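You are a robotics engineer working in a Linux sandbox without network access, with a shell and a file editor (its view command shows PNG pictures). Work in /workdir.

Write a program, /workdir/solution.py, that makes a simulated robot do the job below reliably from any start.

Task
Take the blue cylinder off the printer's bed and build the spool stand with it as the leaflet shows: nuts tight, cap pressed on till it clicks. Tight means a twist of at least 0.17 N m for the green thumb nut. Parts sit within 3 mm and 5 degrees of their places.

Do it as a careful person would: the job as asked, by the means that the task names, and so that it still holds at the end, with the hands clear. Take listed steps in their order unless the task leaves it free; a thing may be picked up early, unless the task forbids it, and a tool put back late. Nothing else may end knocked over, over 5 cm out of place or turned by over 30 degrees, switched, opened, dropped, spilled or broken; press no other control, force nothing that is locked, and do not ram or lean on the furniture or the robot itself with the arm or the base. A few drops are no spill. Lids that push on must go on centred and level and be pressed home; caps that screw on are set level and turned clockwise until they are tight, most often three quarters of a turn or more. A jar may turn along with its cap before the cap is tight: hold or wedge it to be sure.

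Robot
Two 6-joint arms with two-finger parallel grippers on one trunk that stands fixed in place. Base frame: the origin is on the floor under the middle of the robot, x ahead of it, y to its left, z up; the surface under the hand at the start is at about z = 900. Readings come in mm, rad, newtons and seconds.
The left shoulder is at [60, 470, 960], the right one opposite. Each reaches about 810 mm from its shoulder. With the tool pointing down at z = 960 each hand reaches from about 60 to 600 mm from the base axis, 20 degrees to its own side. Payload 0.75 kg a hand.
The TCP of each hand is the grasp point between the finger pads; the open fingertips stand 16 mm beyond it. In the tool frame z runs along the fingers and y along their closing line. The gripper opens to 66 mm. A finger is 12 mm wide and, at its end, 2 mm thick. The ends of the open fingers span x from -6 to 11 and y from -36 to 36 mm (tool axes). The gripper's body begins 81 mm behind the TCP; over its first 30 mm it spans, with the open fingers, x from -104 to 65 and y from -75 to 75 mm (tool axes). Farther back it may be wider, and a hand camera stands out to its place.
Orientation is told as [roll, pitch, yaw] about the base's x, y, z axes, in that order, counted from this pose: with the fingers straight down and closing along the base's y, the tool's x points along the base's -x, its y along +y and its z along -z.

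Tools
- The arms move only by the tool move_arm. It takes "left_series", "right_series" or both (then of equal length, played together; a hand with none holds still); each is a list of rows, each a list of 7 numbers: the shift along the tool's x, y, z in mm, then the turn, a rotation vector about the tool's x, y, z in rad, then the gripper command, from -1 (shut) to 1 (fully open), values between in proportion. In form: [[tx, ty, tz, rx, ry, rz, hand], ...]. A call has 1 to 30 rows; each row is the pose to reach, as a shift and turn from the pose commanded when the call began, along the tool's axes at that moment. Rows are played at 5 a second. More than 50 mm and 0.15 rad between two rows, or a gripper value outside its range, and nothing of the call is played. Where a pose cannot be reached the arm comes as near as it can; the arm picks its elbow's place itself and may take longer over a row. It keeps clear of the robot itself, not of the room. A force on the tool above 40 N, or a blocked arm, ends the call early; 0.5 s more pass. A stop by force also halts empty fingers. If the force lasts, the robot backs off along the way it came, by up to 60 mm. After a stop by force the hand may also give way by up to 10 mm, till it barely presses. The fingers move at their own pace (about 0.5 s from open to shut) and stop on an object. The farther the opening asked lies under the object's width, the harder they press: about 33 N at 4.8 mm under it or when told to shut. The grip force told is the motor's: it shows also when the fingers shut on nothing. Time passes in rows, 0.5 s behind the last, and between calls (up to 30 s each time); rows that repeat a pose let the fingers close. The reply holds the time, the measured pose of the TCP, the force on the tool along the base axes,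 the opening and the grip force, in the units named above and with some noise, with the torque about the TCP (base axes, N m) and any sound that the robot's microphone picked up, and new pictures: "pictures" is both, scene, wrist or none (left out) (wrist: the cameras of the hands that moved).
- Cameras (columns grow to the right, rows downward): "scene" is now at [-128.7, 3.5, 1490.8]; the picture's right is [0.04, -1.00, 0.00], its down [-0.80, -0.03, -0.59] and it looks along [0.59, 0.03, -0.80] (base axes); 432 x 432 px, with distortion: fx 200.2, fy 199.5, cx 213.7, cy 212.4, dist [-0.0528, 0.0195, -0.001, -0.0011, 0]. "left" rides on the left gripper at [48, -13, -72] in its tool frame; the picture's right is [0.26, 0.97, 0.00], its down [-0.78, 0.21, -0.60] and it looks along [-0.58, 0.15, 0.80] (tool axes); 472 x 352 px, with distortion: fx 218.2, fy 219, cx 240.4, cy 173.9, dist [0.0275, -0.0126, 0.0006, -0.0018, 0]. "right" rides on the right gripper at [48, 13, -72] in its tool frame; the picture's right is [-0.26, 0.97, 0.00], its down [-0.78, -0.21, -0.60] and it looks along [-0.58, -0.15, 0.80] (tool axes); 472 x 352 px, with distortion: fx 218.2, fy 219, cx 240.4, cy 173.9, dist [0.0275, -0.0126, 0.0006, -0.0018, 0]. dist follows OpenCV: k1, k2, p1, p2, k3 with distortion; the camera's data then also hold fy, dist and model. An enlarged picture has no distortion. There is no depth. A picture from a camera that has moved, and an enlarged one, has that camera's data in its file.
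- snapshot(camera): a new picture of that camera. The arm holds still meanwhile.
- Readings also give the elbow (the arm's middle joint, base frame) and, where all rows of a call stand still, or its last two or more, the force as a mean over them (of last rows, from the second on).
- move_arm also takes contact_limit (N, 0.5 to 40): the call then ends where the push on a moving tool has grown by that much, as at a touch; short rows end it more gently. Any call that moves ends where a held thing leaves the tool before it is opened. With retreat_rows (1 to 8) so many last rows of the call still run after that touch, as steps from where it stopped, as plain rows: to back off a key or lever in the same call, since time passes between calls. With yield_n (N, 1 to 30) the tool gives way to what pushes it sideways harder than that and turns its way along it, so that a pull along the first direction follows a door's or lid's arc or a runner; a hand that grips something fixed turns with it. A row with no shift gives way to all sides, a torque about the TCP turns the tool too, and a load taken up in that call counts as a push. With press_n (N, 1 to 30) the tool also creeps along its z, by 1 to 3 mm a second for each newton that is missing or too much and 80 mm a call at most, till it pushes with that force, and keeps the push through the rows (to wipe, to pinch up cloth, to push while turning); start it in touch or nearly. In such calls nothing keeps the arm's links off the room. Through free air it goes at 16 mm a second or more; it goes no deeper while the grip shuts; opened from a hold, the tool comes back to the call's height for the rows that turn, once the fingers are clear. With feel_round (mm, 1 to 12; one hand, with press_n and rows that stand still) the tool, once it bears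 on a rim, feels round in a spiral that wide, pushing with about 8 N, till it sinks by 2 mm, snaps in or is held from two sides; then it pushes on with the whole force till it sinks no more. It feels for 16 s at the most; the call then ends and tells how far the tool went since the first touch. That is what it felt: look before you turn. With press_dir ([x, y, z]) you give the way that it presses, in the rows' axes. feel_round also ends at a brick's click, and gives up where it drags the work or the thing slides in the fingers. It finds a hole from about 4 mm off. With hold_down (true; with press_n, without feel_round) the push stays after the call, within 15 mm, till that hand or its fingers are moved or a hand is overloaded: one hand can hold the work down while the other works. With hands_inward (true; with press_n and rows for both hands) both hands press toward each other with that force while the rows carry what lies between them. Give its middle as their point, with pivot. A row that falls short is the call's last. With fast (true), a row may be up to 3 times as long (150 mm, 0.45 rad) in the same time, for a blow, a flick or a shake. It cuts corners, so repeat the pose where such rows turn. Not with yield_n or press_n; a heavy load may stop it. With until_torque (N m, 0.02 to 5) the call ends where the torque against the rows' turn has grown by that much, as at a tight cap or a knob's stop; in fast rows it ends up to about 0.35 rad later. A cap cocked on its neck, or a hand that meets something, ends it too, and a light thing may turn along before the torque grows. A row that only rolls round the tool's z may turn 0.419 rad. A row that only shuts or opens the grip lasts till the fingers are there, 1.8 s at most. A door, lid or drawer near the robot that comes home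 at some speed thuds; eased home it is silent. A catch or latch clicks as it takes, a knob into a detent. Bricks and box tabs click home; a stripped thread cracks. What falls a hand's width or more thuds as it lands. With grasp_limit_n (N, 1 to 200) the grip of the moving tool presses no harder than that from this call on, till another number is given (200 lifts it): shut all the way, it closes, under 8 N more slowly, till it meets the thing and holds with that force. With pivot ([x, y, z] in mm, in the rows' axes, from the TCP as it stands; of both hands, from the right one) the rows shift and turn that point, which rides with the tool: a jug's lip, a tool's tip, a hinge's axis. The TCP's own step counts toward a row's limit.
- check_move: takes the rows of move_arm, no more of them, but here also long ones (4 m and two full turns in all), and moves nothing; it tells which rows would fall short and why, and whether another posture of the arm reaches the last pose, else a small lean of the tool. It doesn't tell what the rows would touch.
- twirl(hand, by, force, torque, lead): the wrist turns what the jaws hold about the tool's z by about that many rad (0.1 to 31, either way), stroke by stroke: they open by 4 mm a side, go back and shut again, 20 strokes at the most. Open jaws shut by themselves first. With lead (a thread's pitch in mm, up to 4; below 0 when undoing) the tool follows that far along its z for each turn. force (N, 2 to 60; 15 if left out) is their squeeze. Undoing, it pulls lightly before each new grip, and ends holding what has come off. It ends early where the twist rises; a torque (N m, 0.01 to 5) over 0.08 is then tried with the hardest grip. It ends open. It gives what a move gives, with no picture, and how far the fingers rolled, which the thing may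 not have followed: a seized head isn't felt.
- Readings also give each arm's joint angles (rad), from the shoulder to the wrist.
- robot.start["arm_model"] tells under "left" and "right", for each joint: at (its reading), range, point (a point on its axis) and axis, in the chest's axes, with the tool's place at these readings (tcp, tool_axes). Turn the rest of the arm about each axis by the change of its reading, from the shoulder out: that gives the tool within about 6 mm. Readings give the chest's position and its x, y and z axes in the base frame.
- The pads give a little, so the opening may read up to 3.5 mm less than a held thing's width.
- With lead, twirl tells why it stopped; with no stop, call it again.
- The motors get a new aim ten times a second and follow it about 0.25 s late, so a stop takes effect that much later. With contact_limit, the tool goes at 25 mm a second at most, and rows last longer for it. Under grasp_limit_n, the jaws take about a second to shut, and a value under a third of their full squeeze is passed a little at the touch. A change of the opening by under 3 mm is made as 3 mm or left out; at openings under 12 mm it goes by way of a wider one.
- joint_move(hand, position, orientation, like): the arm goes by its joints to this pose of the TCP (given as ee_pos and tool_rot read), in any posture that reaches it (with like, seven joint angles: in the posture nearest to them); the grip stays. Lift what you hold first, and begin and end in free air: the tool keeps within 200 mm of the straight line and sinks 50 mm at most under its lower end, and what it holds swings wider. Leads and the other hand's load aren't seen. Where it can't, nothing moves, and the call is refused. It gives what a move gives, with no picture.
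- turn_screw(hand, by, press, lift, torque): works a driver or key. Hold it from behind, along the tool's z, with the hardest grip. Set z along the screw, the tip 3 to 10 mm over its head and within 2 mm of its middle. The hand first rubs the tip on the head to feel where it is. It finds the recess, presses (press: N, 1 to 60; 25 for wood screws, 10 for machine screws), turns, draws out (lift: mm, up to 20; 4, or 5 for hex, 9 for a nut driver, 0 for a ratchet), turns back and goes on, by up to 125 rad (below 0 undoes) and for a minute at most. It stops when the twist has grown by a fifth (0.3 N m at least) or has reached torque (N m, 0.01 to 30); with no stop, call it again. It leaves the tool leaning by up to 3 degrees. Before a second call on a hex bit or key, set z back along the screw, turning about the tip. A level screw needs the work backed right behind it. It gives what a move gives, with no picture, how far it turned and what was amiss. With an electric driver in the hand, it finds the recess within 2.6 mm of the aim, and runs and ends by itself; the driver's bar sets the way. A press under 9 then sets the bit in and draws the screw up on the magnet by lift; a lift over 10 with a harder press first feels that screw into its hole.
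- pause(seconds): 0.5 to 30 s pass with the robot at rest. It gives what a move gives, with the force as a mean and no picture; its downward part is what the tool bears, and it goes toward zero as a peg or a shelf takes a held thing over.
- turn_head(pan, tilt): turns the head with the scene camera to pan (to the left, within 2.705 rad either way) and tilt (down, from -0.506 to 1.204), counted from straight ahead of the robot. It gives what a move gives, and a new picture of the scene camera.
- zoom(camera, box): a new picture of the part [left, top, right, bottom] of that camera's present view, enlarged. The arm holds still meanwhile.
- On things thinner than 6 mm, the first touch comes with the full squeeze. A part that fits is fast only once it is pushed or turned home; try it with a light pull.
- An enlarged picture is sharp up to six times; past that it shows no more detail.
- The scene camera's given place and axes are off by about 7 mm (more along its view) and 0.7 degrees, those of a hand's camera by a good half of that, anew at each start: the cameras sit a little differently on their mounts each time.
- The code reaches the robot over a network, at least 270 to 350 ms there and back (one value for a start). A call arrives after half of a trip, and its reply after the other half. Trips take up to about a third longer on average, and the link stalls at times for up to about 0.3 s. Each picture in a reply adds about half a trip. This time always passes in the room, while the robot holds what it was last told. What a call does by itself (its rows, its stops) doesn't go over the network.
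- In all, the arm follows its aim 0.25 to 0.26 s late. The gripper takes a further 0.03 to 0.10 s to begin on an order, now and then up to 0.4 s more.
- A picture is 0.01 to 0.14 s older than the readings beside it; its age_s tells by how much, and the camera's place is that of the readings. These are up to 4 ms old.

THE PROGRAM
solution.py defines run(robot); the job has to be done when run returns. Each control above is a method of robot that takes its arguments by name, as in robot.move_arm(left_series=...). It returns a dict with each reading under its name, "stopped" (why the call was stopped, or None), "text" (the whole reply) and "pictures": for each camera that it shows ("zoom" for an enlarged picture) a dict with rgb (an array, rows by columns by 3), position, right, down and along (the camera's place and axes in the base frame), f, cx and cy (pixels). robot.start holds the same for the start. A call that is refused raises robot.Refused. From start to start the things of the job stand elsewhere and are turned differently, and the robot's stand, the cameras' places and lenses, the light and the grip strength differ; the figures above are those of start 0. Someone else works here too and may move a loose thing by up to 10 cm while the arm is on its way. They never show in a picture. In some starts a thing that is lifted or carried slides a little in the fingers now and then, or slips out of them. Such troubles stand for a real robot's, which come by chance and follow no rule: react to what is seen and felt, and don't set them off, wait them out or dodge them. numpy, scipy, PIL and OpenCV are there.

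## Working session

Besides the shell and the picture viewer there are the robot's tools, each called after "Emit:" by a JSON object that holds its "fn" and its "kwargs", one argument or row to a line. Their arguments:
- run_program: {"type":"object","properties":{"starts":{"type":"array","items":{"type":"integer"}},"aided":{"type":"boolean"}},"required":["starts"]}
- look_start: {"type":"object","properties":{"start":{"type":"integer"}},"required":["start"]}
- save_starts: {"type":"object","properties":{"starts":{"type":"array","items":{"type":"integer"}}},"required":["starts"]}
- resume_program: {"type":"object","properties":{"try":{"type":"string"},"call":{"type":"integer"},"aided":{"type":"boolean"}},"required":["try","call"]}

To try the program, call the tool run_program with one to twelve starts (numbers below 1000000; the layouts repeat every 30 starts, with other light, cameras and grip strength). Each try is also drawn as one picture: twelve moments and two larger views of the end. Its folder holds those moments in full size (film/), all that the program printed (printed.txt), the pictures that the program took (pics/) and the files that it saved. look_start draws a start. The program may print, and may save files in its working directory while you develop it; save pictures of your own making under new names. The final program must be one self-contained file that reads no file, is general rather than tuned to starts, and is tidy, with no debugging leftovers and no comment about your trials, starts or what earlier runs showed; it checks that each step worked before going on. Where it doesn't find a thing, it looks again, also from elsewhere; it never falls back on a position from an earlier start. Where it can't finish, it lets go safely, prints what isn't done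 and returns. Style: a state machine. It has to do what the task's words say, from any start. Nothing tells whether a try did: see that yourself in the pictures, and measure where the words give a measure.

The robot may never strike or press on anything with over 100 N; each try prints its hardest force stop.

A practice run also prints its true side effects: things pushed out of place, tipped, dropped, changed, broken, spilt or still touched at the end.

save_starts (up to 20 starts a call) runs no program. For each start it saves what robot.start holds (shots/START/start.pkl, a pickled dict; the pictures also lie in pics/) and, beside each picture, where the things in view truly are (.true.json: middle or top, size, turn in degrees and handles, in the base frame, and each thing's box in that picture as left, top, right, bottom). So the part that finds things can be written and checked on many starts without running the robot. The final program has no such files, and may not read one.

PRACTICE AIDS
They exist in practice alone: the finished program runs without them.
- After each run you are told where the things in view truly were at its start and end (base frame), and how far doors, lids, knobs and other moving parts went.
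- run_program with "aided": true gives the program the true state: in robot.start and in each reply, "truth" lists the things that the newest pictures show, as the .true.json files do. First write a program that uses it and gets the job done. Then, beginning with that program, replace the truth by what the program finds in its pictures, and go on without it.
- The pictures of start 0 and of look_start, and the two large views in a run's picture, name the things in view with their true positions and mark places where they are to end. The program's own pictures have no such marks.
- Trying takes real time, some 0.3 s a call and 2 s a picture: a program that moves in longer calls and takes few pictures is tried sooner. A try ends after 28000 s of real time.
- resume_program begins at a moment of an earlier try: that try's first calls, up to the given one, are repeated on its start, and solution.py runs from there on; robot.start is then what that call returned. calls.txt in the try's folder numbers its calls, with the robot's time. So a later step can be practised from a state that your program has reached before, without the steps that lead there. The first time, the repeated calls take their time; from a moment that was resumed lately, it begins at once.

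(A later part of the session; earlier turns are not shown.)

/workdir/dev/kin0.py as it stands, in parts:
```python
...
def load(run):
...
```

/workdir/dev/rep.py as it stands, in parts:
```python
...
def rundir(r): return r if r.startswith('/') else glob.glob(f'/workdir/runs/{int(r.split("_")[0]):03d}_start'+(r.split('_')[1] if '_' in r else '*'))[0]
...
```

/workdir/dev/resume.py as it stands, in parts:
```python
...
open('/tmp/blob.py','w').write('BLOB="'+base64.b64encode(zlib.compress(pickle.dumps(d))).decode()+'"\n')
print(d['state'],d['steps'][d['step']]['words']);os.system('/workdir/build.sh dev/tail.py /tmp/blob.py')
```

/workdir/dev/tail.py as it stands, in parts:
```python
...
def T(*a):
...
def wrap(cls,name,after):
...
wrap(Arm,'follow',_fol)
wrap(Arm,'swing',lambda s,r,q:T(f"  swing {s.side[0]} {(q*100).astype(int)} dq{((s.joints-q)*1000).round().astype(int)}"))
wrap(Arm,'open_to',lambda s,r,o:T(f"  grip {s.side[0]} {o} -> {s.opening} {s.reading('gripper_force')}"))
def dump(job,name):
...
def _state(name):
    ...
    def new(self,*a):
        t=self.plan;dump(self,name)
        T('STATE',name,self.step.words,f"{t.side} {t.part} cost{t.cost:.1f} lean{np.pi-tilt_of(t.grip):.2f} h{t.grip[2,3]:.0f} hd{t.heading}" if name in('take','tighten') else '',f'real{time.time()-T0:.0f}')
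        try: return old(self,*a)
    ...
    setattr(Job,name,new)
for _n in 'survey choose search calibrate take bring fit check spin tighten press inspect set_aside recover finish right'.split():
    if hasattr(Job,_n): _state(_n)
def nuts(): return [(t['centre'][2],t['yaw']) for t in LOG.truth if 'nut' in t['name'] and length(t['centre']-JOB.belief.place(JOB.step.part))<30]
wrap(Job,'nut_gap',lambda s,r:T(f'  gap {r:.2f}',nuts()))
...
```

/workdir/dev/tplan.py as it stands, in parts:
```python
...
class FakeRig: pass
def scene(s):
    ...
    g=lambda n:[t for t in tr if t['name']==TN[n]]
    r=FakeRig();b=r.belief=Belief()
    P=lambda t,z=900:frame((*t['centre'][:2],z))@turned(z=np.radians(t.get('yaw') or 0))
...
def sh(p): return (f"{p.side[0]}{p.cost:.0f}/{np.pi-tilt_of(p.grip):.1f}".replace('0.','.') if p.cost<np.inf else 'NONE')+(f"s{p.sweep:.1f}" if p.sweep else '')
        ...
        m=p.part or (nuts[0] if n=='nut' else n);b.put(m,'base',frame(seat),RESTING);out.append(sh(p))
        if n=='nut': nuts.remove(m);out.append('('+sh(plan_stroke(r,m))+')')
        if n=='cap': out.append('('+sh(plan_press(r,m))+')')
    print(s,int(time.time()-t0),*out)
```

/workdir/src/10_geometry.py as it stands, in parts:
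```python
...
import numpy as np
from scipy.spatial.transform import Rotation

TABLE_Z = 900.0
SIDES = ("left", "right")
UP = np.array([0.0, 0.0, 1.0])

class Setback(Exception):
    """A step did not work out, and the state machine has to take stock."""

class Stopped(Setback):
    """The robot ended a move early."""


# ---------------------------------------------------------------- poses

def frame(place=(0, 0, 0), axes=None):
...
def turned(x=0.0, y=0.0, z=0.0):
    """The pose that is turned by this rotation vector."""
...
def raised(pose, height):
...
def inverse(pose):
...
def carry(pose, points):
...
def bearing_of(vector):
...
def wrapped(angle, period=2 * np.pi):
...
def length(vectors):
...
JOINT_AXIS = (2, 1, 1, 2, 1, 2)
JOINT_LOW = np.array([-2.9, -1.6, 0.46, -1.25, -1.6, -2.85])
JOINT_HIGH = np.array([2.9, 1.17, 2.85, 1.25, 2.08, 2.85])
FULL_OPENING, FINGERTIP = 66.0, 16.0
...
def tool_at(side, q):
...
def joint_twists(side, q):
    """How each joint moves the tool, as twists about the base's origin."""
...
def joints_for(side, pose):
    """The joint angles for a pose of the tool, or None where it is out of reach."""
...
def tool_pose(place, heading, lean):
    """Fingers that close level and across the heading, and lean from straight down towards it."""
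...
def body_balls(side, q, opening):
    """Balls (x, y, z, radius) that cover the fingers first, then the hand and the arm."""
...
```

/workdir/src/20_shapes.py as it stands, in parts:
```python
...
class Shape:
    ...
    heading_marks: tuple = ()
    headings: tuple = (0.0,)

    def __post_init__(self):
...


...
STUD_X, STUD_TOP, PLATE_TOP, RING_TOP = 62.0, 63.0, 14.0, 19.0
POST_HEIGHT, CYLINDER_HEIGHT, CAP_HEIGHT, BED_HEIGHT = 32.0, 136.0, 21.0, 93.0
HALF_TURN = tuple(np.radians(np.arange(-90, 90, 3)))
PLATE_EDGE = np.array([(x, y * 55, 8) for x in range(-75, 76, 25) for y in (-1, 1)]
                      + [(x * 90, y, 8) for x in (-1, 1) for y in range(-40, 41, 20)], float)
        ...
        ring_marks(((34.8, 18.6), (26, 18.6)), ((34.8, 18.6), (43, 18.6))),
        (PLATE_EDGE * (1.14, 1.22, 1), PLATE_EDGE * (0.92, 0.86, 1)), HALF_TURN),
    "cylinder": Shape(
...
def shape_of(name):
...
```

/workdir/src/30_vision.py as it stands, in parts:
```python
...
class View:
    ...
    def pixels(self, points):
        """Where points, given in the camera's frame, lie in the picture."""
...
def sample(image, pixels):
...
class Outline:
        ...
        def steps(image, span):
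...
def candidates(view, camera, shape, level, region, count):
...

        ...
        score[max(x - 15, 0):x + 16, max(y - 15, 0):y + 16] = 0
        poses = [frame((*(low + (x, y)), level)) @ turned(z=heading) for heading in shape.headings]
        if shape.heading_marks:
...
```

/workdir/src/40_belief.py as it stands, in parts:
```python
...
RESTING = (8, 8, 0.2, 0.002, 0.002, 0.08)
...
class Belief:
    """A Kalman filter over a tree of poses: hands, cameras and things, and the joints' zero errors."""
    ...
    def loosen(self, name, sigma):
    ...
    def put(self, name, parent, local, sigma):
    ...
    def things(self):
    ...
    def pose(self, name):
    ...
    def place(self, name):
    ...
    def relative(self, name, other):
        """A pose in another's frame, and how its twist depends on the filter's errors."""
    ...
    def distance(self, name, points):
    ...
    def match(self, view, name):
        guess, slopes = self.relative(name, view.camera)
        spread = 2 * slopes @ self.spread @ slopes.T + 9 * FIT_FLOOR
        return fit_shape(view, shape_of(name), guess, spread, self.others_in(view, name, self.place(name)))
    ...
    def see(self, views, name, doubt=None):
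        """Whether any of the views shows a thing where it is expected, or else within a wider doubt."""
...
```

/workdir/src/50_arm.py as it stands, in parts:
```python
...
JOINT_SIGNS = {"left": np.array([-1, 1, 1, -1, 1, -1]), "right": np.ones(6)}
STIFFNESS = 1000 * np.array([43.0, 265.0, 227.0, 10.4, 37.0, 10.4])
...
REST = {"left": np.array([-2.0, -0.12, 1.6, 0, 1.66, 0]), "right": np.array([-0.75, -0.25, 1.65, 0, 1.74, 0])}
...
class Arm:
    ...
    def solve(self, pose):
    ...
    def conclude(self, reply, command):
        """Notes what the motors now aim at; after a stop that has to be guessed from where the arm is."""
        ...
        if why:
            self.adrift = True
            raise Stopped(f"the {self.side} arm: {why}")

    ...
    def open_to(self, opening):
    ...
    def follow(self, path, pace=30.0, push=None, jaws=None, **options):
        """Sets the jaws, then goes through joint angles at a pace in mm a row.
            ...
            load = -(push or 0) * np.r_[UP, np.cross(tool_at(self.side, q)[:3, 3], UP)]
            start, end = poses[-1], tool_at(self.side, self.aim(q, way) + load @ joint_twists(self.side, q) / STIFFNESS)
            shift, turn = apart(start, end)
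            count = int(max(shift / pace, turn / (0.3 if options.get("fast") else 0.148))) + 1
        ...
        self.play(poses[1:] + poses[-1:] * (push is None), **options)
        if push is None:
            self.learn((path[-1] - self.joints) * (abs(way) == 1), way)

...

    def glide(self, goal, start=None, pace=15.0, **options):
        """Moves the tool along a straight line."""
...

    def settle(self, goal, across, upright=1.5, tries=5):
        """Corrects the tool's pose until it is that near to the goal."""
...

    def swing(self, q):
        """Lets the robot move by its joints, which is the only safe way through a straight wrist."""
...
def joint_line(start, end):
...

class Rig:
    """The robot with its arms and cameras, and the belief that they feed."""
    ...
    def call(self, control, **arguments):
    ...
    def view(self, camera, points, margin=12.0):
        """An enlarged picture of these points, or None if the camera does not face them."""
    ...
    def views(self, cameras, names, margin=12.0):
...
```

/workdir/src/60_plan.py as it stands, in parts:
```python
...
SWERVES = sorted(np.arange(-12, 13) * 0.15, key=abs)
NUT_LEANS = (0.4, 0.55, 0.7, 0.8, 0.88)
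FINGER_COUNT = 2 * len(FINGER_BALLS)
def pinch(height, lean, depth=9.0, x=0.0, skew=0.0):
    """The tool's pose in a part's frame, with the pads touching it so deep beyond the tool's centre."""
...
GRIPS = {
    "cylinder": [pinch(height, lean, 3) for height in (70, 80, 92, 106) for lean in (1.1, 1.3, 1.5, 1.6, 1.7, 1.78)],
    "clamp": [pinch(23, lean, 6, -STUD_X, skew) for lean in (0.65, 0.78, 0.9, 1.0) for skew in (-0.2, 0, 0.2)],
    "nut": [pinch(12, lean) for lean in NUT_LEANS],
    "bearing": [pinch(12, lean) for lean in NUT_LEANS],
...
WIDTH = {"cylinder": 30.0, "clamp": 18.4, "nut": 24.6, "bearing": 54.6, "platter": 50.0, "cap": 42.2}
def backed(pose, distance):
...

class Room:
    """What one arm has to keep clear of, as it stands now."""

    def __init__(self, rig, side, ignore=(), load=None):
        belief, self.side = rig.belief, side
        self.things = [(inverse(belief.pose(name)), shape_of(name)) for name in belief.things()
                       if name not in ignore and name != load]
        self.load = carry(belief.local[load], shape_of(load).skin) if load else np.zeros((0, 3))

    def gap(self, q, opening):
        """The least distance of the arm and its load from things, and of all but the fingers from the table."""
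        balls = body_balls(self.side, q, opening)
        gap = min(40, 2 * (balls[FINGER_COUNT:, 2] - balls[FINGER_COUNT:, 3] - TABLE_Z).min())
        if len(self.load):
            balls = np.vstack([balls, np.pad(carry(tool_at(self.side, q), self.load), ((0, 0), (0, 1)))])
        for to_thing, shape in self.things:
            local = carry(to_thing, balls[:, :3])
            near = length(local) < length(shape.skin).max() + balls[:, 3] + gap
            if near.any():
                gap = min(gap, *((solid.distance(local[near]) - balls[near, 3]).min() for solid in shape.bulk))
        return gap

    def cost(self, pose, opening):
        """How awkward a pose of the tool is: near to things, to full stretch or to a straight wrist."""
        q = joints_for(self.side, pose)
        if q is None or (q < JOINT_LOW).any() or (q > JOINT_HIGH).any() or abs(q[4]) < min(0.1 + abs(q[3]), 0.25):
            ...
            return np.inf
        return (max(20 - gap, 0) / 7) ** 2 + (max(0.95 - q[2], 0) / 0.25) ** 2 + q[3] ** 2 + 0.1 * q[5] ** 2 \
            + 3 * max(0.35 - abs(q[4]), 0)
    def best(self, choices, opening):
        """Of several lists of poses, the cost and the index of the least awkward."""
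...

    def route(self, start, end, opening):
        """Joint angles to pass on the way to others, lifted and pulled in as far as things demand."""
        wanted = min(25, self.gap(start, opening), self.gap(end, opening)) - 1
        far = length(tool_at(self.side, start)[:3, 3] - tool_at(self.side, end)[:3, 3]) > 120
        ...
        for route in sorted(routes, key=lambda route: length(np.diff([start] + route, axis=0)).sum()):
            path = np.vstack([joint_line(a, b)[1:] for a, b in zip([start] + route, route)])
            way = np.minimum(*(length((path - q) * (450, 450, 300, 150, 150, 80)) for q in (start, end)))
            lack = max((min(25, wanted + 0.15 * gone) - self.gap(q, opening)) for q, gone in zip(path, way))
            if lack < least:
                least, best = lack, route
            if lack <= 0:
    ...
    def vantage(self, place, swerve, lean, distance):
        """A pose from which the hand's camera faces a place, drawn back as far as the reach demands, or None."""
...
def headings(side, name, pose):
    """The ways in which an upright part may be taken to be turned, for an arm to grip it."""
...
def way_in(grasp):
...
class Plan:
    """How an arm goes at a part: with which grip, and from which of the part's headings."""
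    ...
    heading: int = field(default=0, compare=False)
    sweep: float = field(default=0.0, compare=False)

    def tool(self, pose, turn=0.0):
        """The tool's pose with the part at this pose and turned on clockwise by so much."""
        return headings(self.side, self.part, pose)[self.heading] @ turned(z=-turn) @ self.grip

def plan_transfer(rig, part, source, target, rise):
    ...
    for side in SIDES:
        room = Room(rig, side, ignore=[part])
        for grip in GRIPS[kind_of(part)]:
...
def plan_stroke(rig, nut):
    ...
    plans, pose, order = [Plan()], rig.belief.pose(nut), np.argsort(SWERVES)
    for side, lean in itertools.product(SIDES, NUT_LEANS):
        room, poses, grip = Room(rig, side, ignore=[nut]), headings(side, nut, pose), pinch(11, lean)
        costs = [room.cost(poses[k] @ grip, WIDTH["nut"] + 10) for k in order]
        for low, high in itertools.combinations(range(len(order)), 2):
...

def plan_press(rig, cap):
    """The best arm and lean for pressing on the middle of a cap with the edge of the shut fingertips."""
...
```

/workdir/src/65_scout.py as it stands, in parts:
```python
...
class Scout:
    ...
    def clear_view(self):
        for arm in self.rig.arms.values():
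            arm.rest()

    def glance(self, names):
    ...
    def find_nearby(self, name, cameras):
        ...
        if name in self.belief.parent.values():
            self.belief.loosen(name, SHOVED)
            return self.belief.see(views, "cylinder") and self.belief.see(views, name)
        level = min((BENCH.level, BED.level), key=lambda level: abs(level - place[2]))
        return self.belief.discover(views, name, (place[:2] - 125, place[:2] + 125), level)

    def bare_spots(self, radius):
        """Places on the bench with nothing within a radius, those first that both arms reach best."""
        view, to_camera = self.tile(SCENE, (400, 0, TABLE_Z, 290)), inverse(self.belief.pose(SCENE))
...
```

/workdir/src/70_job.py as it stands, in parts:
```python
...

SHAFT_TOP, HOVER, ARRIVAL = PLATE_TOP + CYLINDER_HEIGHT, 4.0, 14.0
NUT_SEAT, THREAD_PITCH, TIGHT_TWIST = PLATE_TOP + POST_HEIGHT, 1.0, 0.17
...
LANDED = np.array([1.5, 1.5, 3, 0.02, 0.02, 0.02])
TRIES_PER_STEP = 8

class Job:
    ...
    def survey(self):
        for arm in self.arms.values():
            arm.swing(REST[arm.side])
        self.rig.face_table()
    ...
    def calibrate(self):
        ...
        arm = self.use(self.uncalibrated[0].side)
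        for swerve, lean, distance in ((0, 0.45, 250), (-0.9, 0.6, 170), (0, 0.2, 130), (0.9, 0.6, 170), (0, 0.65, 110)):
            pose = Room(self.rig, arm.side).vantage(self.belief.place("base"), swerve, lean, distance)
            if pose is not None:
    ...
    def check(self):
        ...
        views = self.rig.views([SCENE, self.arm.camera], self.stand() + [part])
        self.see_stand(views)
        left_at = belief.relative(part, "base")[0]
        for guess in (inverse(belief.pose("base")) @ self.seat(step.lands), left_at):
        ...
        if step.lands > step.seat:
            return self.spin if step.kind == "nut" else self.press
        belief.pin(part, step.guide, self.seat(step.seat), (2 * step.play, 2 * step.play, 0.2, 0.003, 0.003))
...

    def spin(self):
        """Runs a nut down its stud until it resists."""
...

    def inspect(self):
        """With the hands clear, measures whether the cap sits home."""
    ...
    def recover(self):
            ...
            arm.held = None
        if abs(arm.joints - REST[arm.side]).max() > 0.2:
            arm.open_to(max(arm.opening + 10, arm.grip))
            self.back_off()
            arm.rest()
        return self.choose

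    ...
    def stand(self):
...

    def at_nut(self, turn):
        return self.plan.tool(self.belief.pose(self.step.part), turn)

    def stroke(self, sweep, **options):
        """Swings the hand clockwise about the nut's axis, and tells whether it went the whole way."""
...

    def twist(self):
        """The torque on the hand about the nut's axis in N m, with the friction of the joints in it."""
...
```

```bash
cd /workdir/dev && cat > st.py <<'E'
from rep import *
class FakeRobot:
    class Refused(Exception): pass
def job_at(run,n,k=0):
    d=[kw for m,name,kw,_ in load(rundir(run)) if name=='state' and m==n][k]
    r=FakeRobot();r.start=dict(d['reply'],pictures={k:dict(p,rgb=np.zeros((432,432,3) if k=='scene' else (352,472,3),np.uint8)) for k,p in d['lenses'].items()})
    j=Job(r);vars(j.belief).update(d['belief']);vars(j).update(d['plain'])
    for s,v in zip(j.steps,d['steps']): vars(s).update({k:v[k] for k in('part','placed','done')})
    for k,v in d['arms'].items(): vars(j.arms[k]).update(v)
    j.step,j.arm,j.plan,j.uncalibrated=j.steps[d['step']],j.arms[d['arm']],d['plan'] and Plan(**d['plan']),[j.arms[k] for k in d['unc']]
    return j
E
python3 - <<'E'
from st import *
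np.set_printoptions(precision=2)
for run,n in(('18_0',30),('18_3',29),('18_12',29)):
    j=job_at(run,n,-1);a=j.arm;g=a.solve(way_in(j.plan.tool(j.belief.pose('cylinder'))))
    R=Room(j.rig,'right').route(a.joints,g,66)
    for q in R: print(run,q,tool_at('right',q)[:3,3])
    P=np.array([tool_at('right',q)[:3,3] for q in joint_line(R[0],R[1])]);print(' minz',P[:,2].min())
E
grep swing ../runs/014_start0/trace.txt ../runs/018_start12/trace.txt | cut -c1-130; sed -n '/STATE take/,$p' ../runs/018_start3/trace.txt | sed -n '9,14p' | cut -c1-140; python3 -c "
from kin0 import *
m=load(14)[0][3]['arm_model']['right']
print([j['range'] for j in m['joints']] if 'joints' in m else m)"
```

```text
18_0 [ 0.97  0.12  1.76  0.    0.61 -0.  ] [ 345.79  -55.55 1000.14]
18_0 [ 0.28  0.4   1.82 -0.   -0.86  0.  ] [ 641.43 -300.71 1072.6 ]
18_0 [ 0.28  0.4   1.82 -0.   -0.86  0.  ] [ 641.43 -300.71 1072.6 ]
 minz 1000.1425674999308
18_3 [ 0.79 -0.12  2.05 -0.    0.56  0.01] [ 361.62 -168.07 1001.69]
18_3 [ 0.26  0.4   1.82  0.34 -0.9  -0.27] [ 651.03 -363.78 1072.39]
18_3 [ 0.26  0.4   1.82  0.34 -0.9  -0.27] [ 651.03 -363.78 1072.39]
 minz 1001.6887392033027
18_12 [ 0.9   0.11  1.74 -0.    0.65  0.  ] [ 374.12  -78.84 1010.89]
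18_12 [ 0.28  0.15  2.11  0.   -0.82 -0.  ] [ 572.58 -321.98 1082.56]
18_12 [ 0.28  0.15  2.11  0.   -0.82 -0.  ] [ 572.58 -321.98 1082.56]
 minz 1010.8855950918496
../runs/014_start0/trace.txt:   1    2.1   swing l [-200  -12  160    0  166    0] dq[ 0 -2  0  3 -1 -2]
../runs/014_start0/trace.txt:   2    5.1   swing r [-75 -25 165   0 174   0] dq[ 0  2  1 -2 -1 -9]
../runs/014_start0/trace.txt:  31   77.1   swing r [ 40  29 175  56 -52 -49] dq[  0  -2   0   9  -1 -10]
../runs/014_start0/trace.txt:  62  115.2   swing r [108 -10 218  33 -54 -22] dq[  0   2   0   3 -11   0]
../runs/014_start0/trace.txt:  63  118.6   swing r [  45   17  125   65  163 -152] dq[ 1  1  2  0 -5  2]
../runs/014_start0/trace.txt:  64  120.0   swing r [  20   50  125   65  130 -152] dq[ 0 -2 -8  2  0 -1]
../runs/018_start12/trace.txt:   1    2.4   swing l [-200  -12  160    0  166    0] dq[ 0  6 -5 -2  5 -2]
../runs/018_start12/trace.txt:   2    5.2   swing r [-75 -25 165   0 174   0] dq[-1  0  1 -2 -1 -4]
../runs/018_start12/trace.txt:  30   69.2   swing r [ 89  11 173   0  64   0] dq[ 0  0  2  6 -4 -8]
../runs/018_start12/trace.txt:  31   71.9   swing r [ 28  15 210   0 -81   0] dq[-1  1 -1 -1  1  2]
../runs/018_start12/trace.txt:  52  103.5   swing r [ 53 -46 233 -18  63  28] dq[ 0 -2  4  2 -4  2]
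../runs/018_start12/trace.txt:  53  104.7   swing r [ 53 -34 233 -18  51  28] dq[ 0 -7 -2 -1  0 -3]
  34   79.3 STATE take cylinder in the ring right cylinder cost0.7 lean1.78 h105 hd1 real115
  35   80.7   swing r [-74 -28 165   0 176   0] dq[ 1  4 -2 -1 -1 -1]
  36   80.7 SETBACK joint_move was refused: it found no way there; nothing moved
  36   80.7 STATE recover cylinder in the ring  real117
  36   80.7 STATE choose cylinder in the ring  real117
  36   80.7 STATE take cylinder in the ring right cylinder cost0.7 lean1.78 h105 hd1 real118
{'at': [1.04598, 0.2351, 0.0, 1.08053, 0.0007, 1.83644, 1.0451], 'range': [[-3.05433, 3.05433], [-1.81514, 1.22173], [0.0, 0.0], [0.03491, 3.10669], [-3.05433, 3.05433], [-1.8326, 2.19911], [-3.05433, 3.05433]], 'point': [[60.0, -470.0, -48.1], [60.0, -470.0, 0.0], [60.0, -470.0, 0.0], [124.0, -359.4, 277.9], [221.0, -192.0, 328.4], [269.5, -108.2, 353.6], [268.9, -109.1, 248.9]], 'axis': [[0.0, 0.0, 1.0], [-0.8654, 0.5011, 0.0], [0.0, 0.0, 0.0], [-0.8654, 0.5011, 0.0], [0.4848, 0.8374, 0.2525], [-0.8655, 0.5009, 0.0006], [-0.0058, -0.0087, -0.9999]], 'slides': [False, False, False, False, False, False, False], 'tcp': [268.4, -110.0, 153.9], 'tool_axes': [[-1.0, -0.0001, 0.005], [-0.0002, 1.0, -0.0087], [-0.005, -0.0087, -1.0]]}
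```

```bash
cd /workdir
python3 - <<'E'
def sub(f,a,b):
    s=open(f).read();assert a in s,(f,a);open(f,'w').write(s.replace(a,b))
def cut(f,a,b,new):
    s=open(f).read();i=s.index(a);j=s.index(b,i) if b else len(s);open(f,'w').write(s[:i]+new+s[j:])
f='src/10_geometry.py'
sub(f,'''

class Stopped(Setback):
    """The robot ended a move early."""
''','')
sub(f,"0.46, -1.25, -1.6","0.52, -1.42, -1.6");sub(f,"2.85, 1.25, 2.08","2.85, 1.42, 2.08")

f='src/50_arm.py'
sub(f,'''            self.adrift = True
            raise Stopped(''','''            for arm in self.rig.arms.values():
                arm.adrift = True
            raise Setback(''')
cut(f,"        if push is None:\n            self.learn","    def glide",'''        if push is None and path[-1][2] > 0.9 and not self.adrift:
            short = 0.15 * np.clip(path[-1] - self.joints, -0.005, 0.005) * (abs(way) == 1)
            self.sag_trim = np.clip(self.sag_trim + short, -0.006, 0.006)
            self.friction_trim = np.clip(self.friction_trim + way * short, -0.006, 0.006)

''')
sub(f,'''            start, end = poses[-1], tool_at(self.side, self.aim(q, way) + load @ joint_twists(self.side, q) / STIFFNESS)
''','''            give = load @ joint_twists(self.side, q) / STIFFNESS
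            start, end = poses[-1], tool_at(self.side, self.aim(q, way) + give)
''')
sub(f,"def settle(self, goal, across, upright=1.5, tries=5):","def settle(self, goal, across, upright=2.5, tries=4):")
cut(f,"    def swing(self, q):","class Rig",'''    def swing_to_rest(self):
        """Lets the robot go there by its joints, after which the motors' aim is known exactly."""
        aim = self.aim(REST[self.side], 0)
        pose = tool_at(self.side, aim)
        angles = Rotation.from_matrix((pose @ turned(y=np.pi))[:3, :3]).as_euler("xyz")
        like = np.insert(aim * JOINT_SIGNS[self.side], 2, 0)
        self.conclude(self.rig.call("joint_move", hand=self.side, position=pose[:3, 3].tolist(),
                                    orientation=angles.tolist(), like=like.tolist()), pose)
        self.adrift = False

    def path(self, corners):
        """Joint angles from here through these corners; the forearm is rolled level where the wrist is straight."""
        steps = (0.07, 0.07, 0.11, 0.12, 0.12, 0.12)
        path = np.vstack([np.linspace(a, b, 2 + int((abs(b - a) / steps).max()))[1:]
                          for a, b in zip([self.joints] + corners, corners)])
        reads = path[:-1] - self.belief.zero[self.side]
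        roll = reads[:, 3] * np.clip((0.4 - abs(reads[:, 4])) / 0.25, 0, 1)
        path[:-1] += np.outer(roll, (0, 0, 0, -1, 0, 1))
        return path

    def move(self, goal):
        """Takes the arm to these joint angles by a way that is clear of all known things."""
        self.follow(Room(self.rig, self.side, load=self.held).route(goal), pace=48)

    @property
    def resting(self):
        return abs(self.joints - REST[self.side]).max() < 0.2

    def rest(self):
        if not self.resting:
            self.move(REST[self.side])
        if self.adrift:
            self.swing_to_rest()

    def back_off(self):
        poses = (backed(self.pose, distance) for distance in (50, 35, 20))
        self.glide(next((pose for pose in poses if joints_for(self.side, backed(pose, 5)) is not None), self.pose))


''')

f='src/60_plan.py'
cut(f,"class Room:","    def cost(",'''class Room:
    """What one arm has to keep clear of: the things, and the other arm as it stands or in some postures."""

    def __init__(self, rig, side, ignore=(), load=None, postures=()):
        belief, self.arm, self.side, other = rig.belief, rig.arms[side], side, rig.arms[OTHER[side]]
        self.things = [(inverse(belief.pose(name)), shape_of(name)) for name in belief.things()
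                       if name not in ignore and name != load]
        self.load = carry(belief.local[load], shape_of(load).skin) if load else np.zeros((0, 3))
        self.other = np.vstack([body_balls(other.side, q, FULL_OPENING) for q in (other.joints, *postures)])

    def gap(self, q, opening):
        """The least distance of the arm and its load from things, and of all but the fingers from the table."""
        balls = body_balls(self.side, q, opening)
        gap = min(40, 2 * (balls[FINGER_COUNT:, 2] - balls[FINGER_COUNT:, 3] - TABLE_Z).min(),
                  (cdist(balls[:, :3], self.other[:, :3]) - balls[:, 3:] - self.other[:, 3]).min() - 25)
        if len(self.load):
            balls = np.vstack([balls, np.pad(carry(tool_at(self.side, q), self.load), ((0, 0), (0, 1)))])
        for to_thing, shape in self.things:
            local = carry(to_thing, balls[:, :3])
            near = length(local) < length(shape.skin).max() + balls[:, 3] + gap
            if near.any():
                gap = min(gap, *((solid.distance(local[near]) - balls[near, 3]).min() for solid in shape.bulk))
        return gap

''')
sub(f,"(max(0.95 - q[2], 0) / 0.25) ** 2","(max(1 - q[2], 0) / 0.2) ** 2")
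cut(f,"    def route(self","        wanted =",'''    def route(self, end):
        """A path to these joint angles, lifted and pulled in as far as things demand."""
        start, opening = self.arm.joints, max(self.arm.grip, self.arm.opening)
''')
sub(f,'''            path = np.vstack([joint_line(a, b)[1:] for a, b in zip([start] + route, route)])
''','''            path = self.arm.path(route)
''')
sub(f,"least, best = lack, route","least, best = lack, path")
sub(f,"(1.1, 1.3, 1.5, 1.6, 1.7, 1.78)","(1.1, 1.3, 1.5, 1.6, 1.7)")
sub(f,"NUT_LEANS = (0.4, 0.55, 0.7, 0.8, 0.88)","LOW_LEANS = (0.4, 0.55, 0.7, 0.8, 0.88)")
sub(f,"lean in NUT_LEANS]","lean in LOW_LEANS]")
sub(f,"itertools.product(SIDES, NUT_LEANS)","itertools.product(SIDES, LOW_LEANS + (0.97, 1.06, 1.15))")
sub(f,"pinch(11, lean)\n","pinch(11, lean, x=2)\n")
cut(f,"def plan_press(",None,'''def plan_press(rig, side, part, spots, ignore=(), postures=()):
    """The best way for an arm to press on one of these spots of a part with the edge of its shut fingertips."""
    plans, room = [Plan()], Room(rig, side, ignore, postures=postures)
    for spot, lean in itertools.product(spots, (0.25,) + LOW_LEANS):
        grip = tool_pose((0, 0, 0), 0, lean) @ frame((-5, 0, -FINGERTIP))
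        poses = [pose @ grip for pose in headings(side, part, rig.belief.pose(part) @ frame(spot))]
        cost, heading = room.best([(raised(pose, 9), raised(pose, 35)) for pose in poses[:13]], 0)
        plans.append(Plan(cost + 2 * lean, side, part, grip, heading, spot=spot))
    return min(plans)


''')
sub(f,'''    sweep: float = field(default=0.0, compare=False)
''','''    sweep: float = field(default=0.0, compare=False)
    spot: tuple = field(default=(0, 0, 0), compare=False)
''')
sub(f,"return headings(self.side, self.part, pose)[self.heading]","return headings(self.side, self.part, pose @ frame(self.spot))[self.heading]")
f='src/10_geometry.py'
sub(f,'SIDES = ("left", "right")\n','SIDES, OTHER = ("left", "right"), {"left": "right", "right": "left"}\n')
sub(f,"from scipy.spatial.transform","from scipy.spatial.distance import cdist\nfrom scipy.spatial.transform")

f='src/30_vision.py'
cut(f,"        poses = [frame((*(low + (x, y)), level))",None,'''        yield best_heading(view, camera, shape, frame((*(low + (x, y)), level)))


def best_heading(view, camera, shape, pose):
    """The pose, turned by up to a right angle so that the shape's heading marks show best."""
    if not shape.heading_marks:
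        return pose
    poses = [pose @ turned(z=heading) for heading in np.radians(np.arange(-90, 90, 3))]
    strong, weak = (sample(view.channels[shape.channel],
                           np.array([view.pixels(carry(inverse(camera) @ pose, points)) for pose in poses]))
                    for points in shape.heading_marks)
    return poses[np.tanh((strong - weak) / 60).sum(1).argmax()]


''')
f='src/20_shapes.py'
sub(f,"    headings: tuple = (0.0,)\n","");sub(f,"HALF_TURN = tuple(np.radians(np.arange(-90, 90, 3)))\n","");sub(f,", HALF_TURN)",")")
f='src/40_belief.py'
sub(f,"                    guess, slopes = self.relative(name, view.camera)\n","                    guess = self.relative(name, view.camera)[0]\n")
f='src/65_scout.py'
sub(f,'''            self.belief.loosen(name, SHOVED)
            return self.belief.see(views, "cylinder") and self.belief.see(views, name)
''','''            self.belief.loosen(name, SHOVED)
            if not self.belief.see(views, "cylinder"):
                return False
            camera = self.belief.pose(views[0].camera)
            self.belief.put(name, None, best_heading(views[0], camera, shape_of(name), self.belief.pose(name)), RESTING)
            return self.belief.see(views, name)
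''')

f='src/70_job.py'
sub(f,"arm.swing(REST[arm.side])","arm.swing_to_rest()")
cut(f,"    def spin(self):","    def inspect(self):",'''    def steady(self):
        """Brings one hand to the nut, while the other holds the base down so that it cannot turn along."""
        self.plan = plan_stroke(self.rig, self.step.part)
        if self.plan.cost == np.inf:
            raise Setback("no arm has room to turn the nut")
        arm, helper = self.arms[self.plan.side], self.arms[OTHER[self.plan.side]]
        postures = [arm.solve(self.at_nut(turn)) for turn in np.linspace(0, self.plan.sweep, 7)]
        hold = plan_press(self.rig, helper.side, "base", HOLDS, postures=postures)
        if hold.cost < np.inf:
            touch = hold.tool(self.belief.pose("base"))
            helper.grip = 0
            helper.move(helper.solve(raised(touch, 35)))
            helper.glide(raised(touch, 4))
            helper.glide(touch, pace=4, push=12)
        else:
            helper.rest()
        self.arm, arm.grip = arm, WIDTH["nut"] + 13
        arm.move(arm.solve(backed(self.at_nut(self.plan.sweep / 2), 40)))
        self.nut_gap()
        arm.glide(self.at_nut(self.plan.sweep / 2))
        self.stroke_back()
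        return self.spin

    def spin(self):
        """Runs the nut down its stud in long strokes until it is just short of its seat."""
        gap, advance = self.nut_gap(), self.plan.sweep / (2 * np.pi) * THREAD_PITCH
        while (strokes := int(min(gap - 0.5, 1.9) / advance)) > 0:
            for _ in range(strokes):
                self.stroke(self.plan.sweep, 0)
                self.stroke_back()
            expected, gap = gap - strokes * advance, self.nut_gap()
            if gap > expected + 1.2:
                raise Setback("the nut does not run down its stud")
            gap = (gap + expected) / 2
        return self.tighten

    def tighten(self):
        """Turns on in short strokes until the pads slip; the same stroke with open jaws gives the twist's zero."""
        sweep, twists = min(self.plan.sweep, 0.9), []
        for jaws in [WIDTH["nut"] + 13] + [0] * 16:
            self.stroke(sweep, jaws)
            twists.append(self.twist())
            self.stroke_back()
            twist = np.median(twists[-3:]) - np.median(twists[:max(1, len(twists) - 4)][:3])
            if len(twists) > 3 and twist > TIGHT_TWIST and min(twists[-3:]) - twists[0] > TIGHT_TWIST / 2:
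                break
        if self.nut_gap() > 1.5 or twist < TIGHT_TWIST:
            raise Setback(f"the nut takes a twist of only {twist:.2f} N m")
        self.stroke_back(self.plan.sweep / 2)
        for arm in self.arms.values():
            if not arm.resting:
                arm.back_off()
        self.step.done = True
        return self.choose

    def press(self):
        """Presses on the cap with the shut fingertips, harder and harder, until it clicks."""
        step, belief = self.step, self.belief
        self.plan = min(plan_press(self.rig, side, step.part, [UP * CAP_HEIGHT], [step.part, "cylinder", OTHER[side]])
                        for side in SIDES)
        if self.plan.cost == np.inf:
            raise Setback("no arm can get at the cap")
        arm = self.use(self.plan.side)
        arm.grip = FULL_OPENING
        arm.move(arm.solve(raised(self.plan.tool(belief.pose(step.part)), 35)))
        self.see_stand(self.rig.views([arm.camera], self.stand()))
        touch = self.plan.tool(belief.pose(step.part))
        arm.glide(raised(touch, 6), jaws=0)
        arm.settle(raised(touch, 5), 1.2)
        for force in (4, 10, 16, 22, 27, 32):
            sunk = np.clip(touch[2, 3] - arm.pose[2, 3], 0, step.entry - step.seat)
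            arm.glide(raised(touch, -sunk - 1), pace=4, push=force)
            if "click" in self.rig.heard and force > 10:
                break
        arm.glide(raised(touch, 35))
        arm.open_to(FULL_OPENING)
        return self.inspect

''')
sub(f,"return self.spin if step.kind","return self.steady if step.kind")
sub(f,'''        if abs(arm.joints - REST[arm.side]).max() > 0.2:
            arm.open_to(max(arm.opening + 10, arm.grip))
            self.back_off()
            arm.rest()
''','''        for arm in (arm, self.arms[OTHER[arm.side]]):
            if not arm.resting:
                arm.open_to(max(arm.opening + 10, arm.grip))
                arm.back_off()
        self.scout.clear_view()
''')
cut(f,"        self.back_off()\n\n    def back_off","    def at_nut","        arm.back_off()\n\n")
cut(f,"    def stroke(self, sweep","    def twist(",'''    def stroke(self, sweep, jaws):
        """Sets the jaws and swings the hand clockwise about the nut's axis."""
        arm = self.arm
        arm.settle(self.at_nut(0), 2.2, 2.5, 2)
        turns = np.linspace(0, sweep, 2 + int(sweep / 0.135))[1:]
        arm.follow([arm.solve(self.at_nut(turn)) for turn in turns], push=0 if jaws else 1.5, jaws=jaws)
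        if arm.opening < WIDTH["nut"] - 5:
            raise Setback("the fingers have lost the nut")

    def stroke_back(self, to=0.0):
        arm, middle = self.arm, self.plan.sweep / 2
        now = middle + wrapped(bearing_of(self.at_nut(middle)[:, 1]) - bearing_of(arm.pose[:, 1]))
        turns = np.linspace(now, to, 2 + int(abs(now - to) / 0.24))[1:]
        arm.follow([arm.solve(self.at_nut(turn)) for turn in turns], jaws=WIDTH["nut"] + 13, fast=True)

''')
sub(f,"TRIES_PER_STEP = 8",'''HOLDS = [(x, y, PLATE_TOP) for x in (-76, -45, 45, 76) for y in (-42, 42)]
CALIBRATION_LOOKS = ((0, 0.45, 250), (-0.9, 0.6, 170), (0, 0.2, 130), (0.9, 0.6, 170), (0, 0.65, 110))
TRIES_PER_STEP = 6''')
sub(f,'''for swerve, lean, distance in ((0, 0.45, 250), (-0.9, 0.6, 170), (0, 0.2, 130), (0.9, 0.6, 170), (0, 0.65, 110)):
            pose = Room(self.rig, arm.side).vantage(self.belief.place("base"), swerve, lean, distance)''','''for look in CALIBRATION_LOOKS:
            pose = Room(self.rig, arm.side).vantage(self.belief.place("base"), *look)''')
sub(f,"CYLINDER_HEIGHT, 4.0, 14.0","CYLINDER_HEIGHT, 5.0, 14.0")
sub(f,'''        self.see_stand(views)
        left_at =''','''        if part == "clamp":
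            belief.put("cylinder", "base", frame(UP * PLATE_TOP), (0.7, 0.7, 0.2, 0.003, 0.003, 0.003))
        self.see_stand(views)
        left_at =''')
f='src/60_plan.py'
sub(f,'''        self.other = np.vstack([body_balls(other.side, q, FULL_OPENING) for q in (other.joints, *postures)])
''','''        postures = postures or [REST[other.side] if other.side in ignore else other.joints]
        self.other = np.vstack([body_balls(other.side, q, FULL_OPENING) for q in postures])
''')
sub(f,"room = Room(rig, side, ignore=[part])","room = Room(rig, side, ignore=[part, OTHER[side]])")
sub(f,"room, poses, grip = Room(rig, side, ignore=[nut]), headings","room, poses, grip = Room(rig, side, [nut, OTHER[side]]), headings")
f='dev/tail.py'
sub(f,'''wrap(Arm,'swing',lambda s,r,q:T(f"  swing {s.side[0]} {(q*100).astype(int)} dq{((s.joints-q)*1000).round().astype(int)}"))\n''','')
sub(f,"check spin","check steady spin");sub(f,"name in('take','tighten')","name in('take','spin','inspect')");sub(f,"hd{t.heading}","hd{t.heading} sw{t.sweep:.2f}")
sub(f,"if 'nut' in t['name'] and length(t['centre']-JOB.belief.place(JOB.step.part))<30]","if 'stand base' in t['name'] or 'nut' in t['name'] and length(t['centre']-JOB.belief.place(JOB.step.part))<30]")
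f='dev/tplan.py'
sub(f,"b=r.belief=Belief()","b=r.belief=Belief();r.arms={k:FakeRig() for k in SIDES}\n    for k,a in r.arms.items(): a.side,a.joints=k,REST[k]")
sub(f,"out.append('('+sh(plan_stroke(r,m))+')')","k=plan_stroke(r,m);h=plan_press(r,OTHER[k.side],'base',HOLDS,postures=[joints_for(k.side,k.tool(b.pose(m),t)) for t in np.linspace(0,k.sweep,7)]);out.append('('+sh(k)+' '+sh(h)+')')")
sub(f,"sh(plan_press(r,m))","sh(min(plan_press(r,k,m,[UP*21],[m,'cylinder']) for k in SIDES))")
E
python3 dev/lint.py; ./build.sh dev/tail.py && cd dev && (python3 tplan.py $(seq 0 14) > /tmp/a.txt 2>&1 & python3 tplan.py $(seq 15 29) > /tmp/b.txt 2>&1; wait; cat /tmp/a.txt /tmp/b.txt | awk '{print $1,$2,$3,$6,$7,$9,$10, ($0~/NONE/?"NONE":"")}')
```

```text
attr? self SIGHT_STEPS 452
long 1418 123
long 1624 123
0 8 r1/1.7 (l7/.5s2.1 r3/.4) (r6/.5s2.7 l3/.4) 
1 6 r3/1.7 (l6/.4s2.4 r3/.5) (r7/.5s1.9 l3/.4) 
2 7 r0/1.7 (l7/.7s1.9 r3/.2) (r6/.4s2.4 l3/.5) 
3 6 r1/1.7 (r6/.4s2.2 l4/.5) (l8/.8s1.6 r3/.2) 
4 6 r0/1.7 (l6/.4s2.4 r3/.5) (r7/.7s1.9 l3/.2) 
5 4 r1/1.7 (l7/.5s2.2 r3/.4) (r6/.4s2.2 l4/.5) 
6 4 r0/1.7 (l8/.8s1.8 r3/.2) (r7/.5s2.4 l3/.5) 
7 3 r5/1.7 (l7/.7s2.2 r4/.5) (r7/.8s2.1 l3/.4) 
8 4 r0/1.6 (l6/.4s2.2 r3/.5) (r7/.8s1.9 l3/.2) 
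9 5 r0/1.7 (l6/.4s2.4 r3/.5) (r7/.4s1.9 l3/.5) 
10 4 r1/1.7 (l7/.5s2.1 r3/.4) (r7/.7s2.2 l3/.4) 
11 4 r1/1.7 (l6/.4s2.4 r3/.5) (r7/.7s2.1 l3/.4) 
12 4 r0/1.6 (r7/.7s2.2 l4/.5) (r17/1.0s0.9 l3/.4) 
13 4 r0/1.6 (l6/.4s2.4 r3/.5) (r7/.5s2.1 l3/.4) 
14 3 r0/1.7 (r6/.4s2.1 l3/.5) (l6/.5s2.4 r3/.4) 
15 5 r7/1.7 (l7/.7s2.2 r3/.4) (r6/.4s2.1 l3/.5) 
16 6 r0/1.6 (l8/.8s1.8 r3/.2) (r6/.4s2.4 l3/.5) 
17 3 r1/1.7 (l7/.5s1.9 r4/.7) (r9/1.0s1.6 l3/.4) 
18 4 r2/1.7 (r6/.5s2.5 l4/.7) (l8/.5s1.5 r3/.4) 
19 5 r0/1.7 (r7/.7s1.9 l3/.4) (l6/.4s2.7 r4/.7) 
20 5 r1/1.7 (l6/.4s2.5 r4/.7) (r9/1.0s1.6 l3/.2) 
21 5 r2/1.7 (r7/.7s1.9 l4/.7) (l8/.7s1.6 r4/.5) 
22 4 r0/1.6 (l6/.4s2.7 r4/.7) (r8/.7s1.6 l3/.4) 
23 4 r3/1.7 (r6/.5s2.7 l4/.4) (l7/.5s1.9 r3/.4) 
24 4 r3/1.7 (l7/.5s1.8 r3/.5) (r7/.7s1.9 l3/.4) 
25 4 r0/1.7 (l8/.8s1.6 r3/.2) (r6/.4s2.4 l4/.7) 
26 6 r0/1.7 (l7/.5s2.2 r3/.4) (r7/.7s2.1 l3/.4) 
27 3 r0/1.7 (l7/.5s2.1 r4/.7) (r9/1.0s1.5 l3/.2) 
28 4 r5/1.7 (r8/.7s1.8 l3/.4) (l6/.5s2.8 r4/.5) 
29 4 r0/1.7 (r7/.7s1.9 l3/.4) (l6/.4s2.4 r4/.5) 
```

```bash
cd /workdir && wc -l src/*.py solution.py && ls
```

```text
   186 src/10_geometry.py
   196 src/20_shapes.py
   208 src/30_vision.py
   172 src/40_belief.py
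   221 src/50_arm.py
   192 src/60_plan.py
    91 src/65_scout.py
   472 src/70_job.py
  1834 solution.py
  3572 total
build.sh
dev
pics
runs
shots
solution.py
src
start0
```

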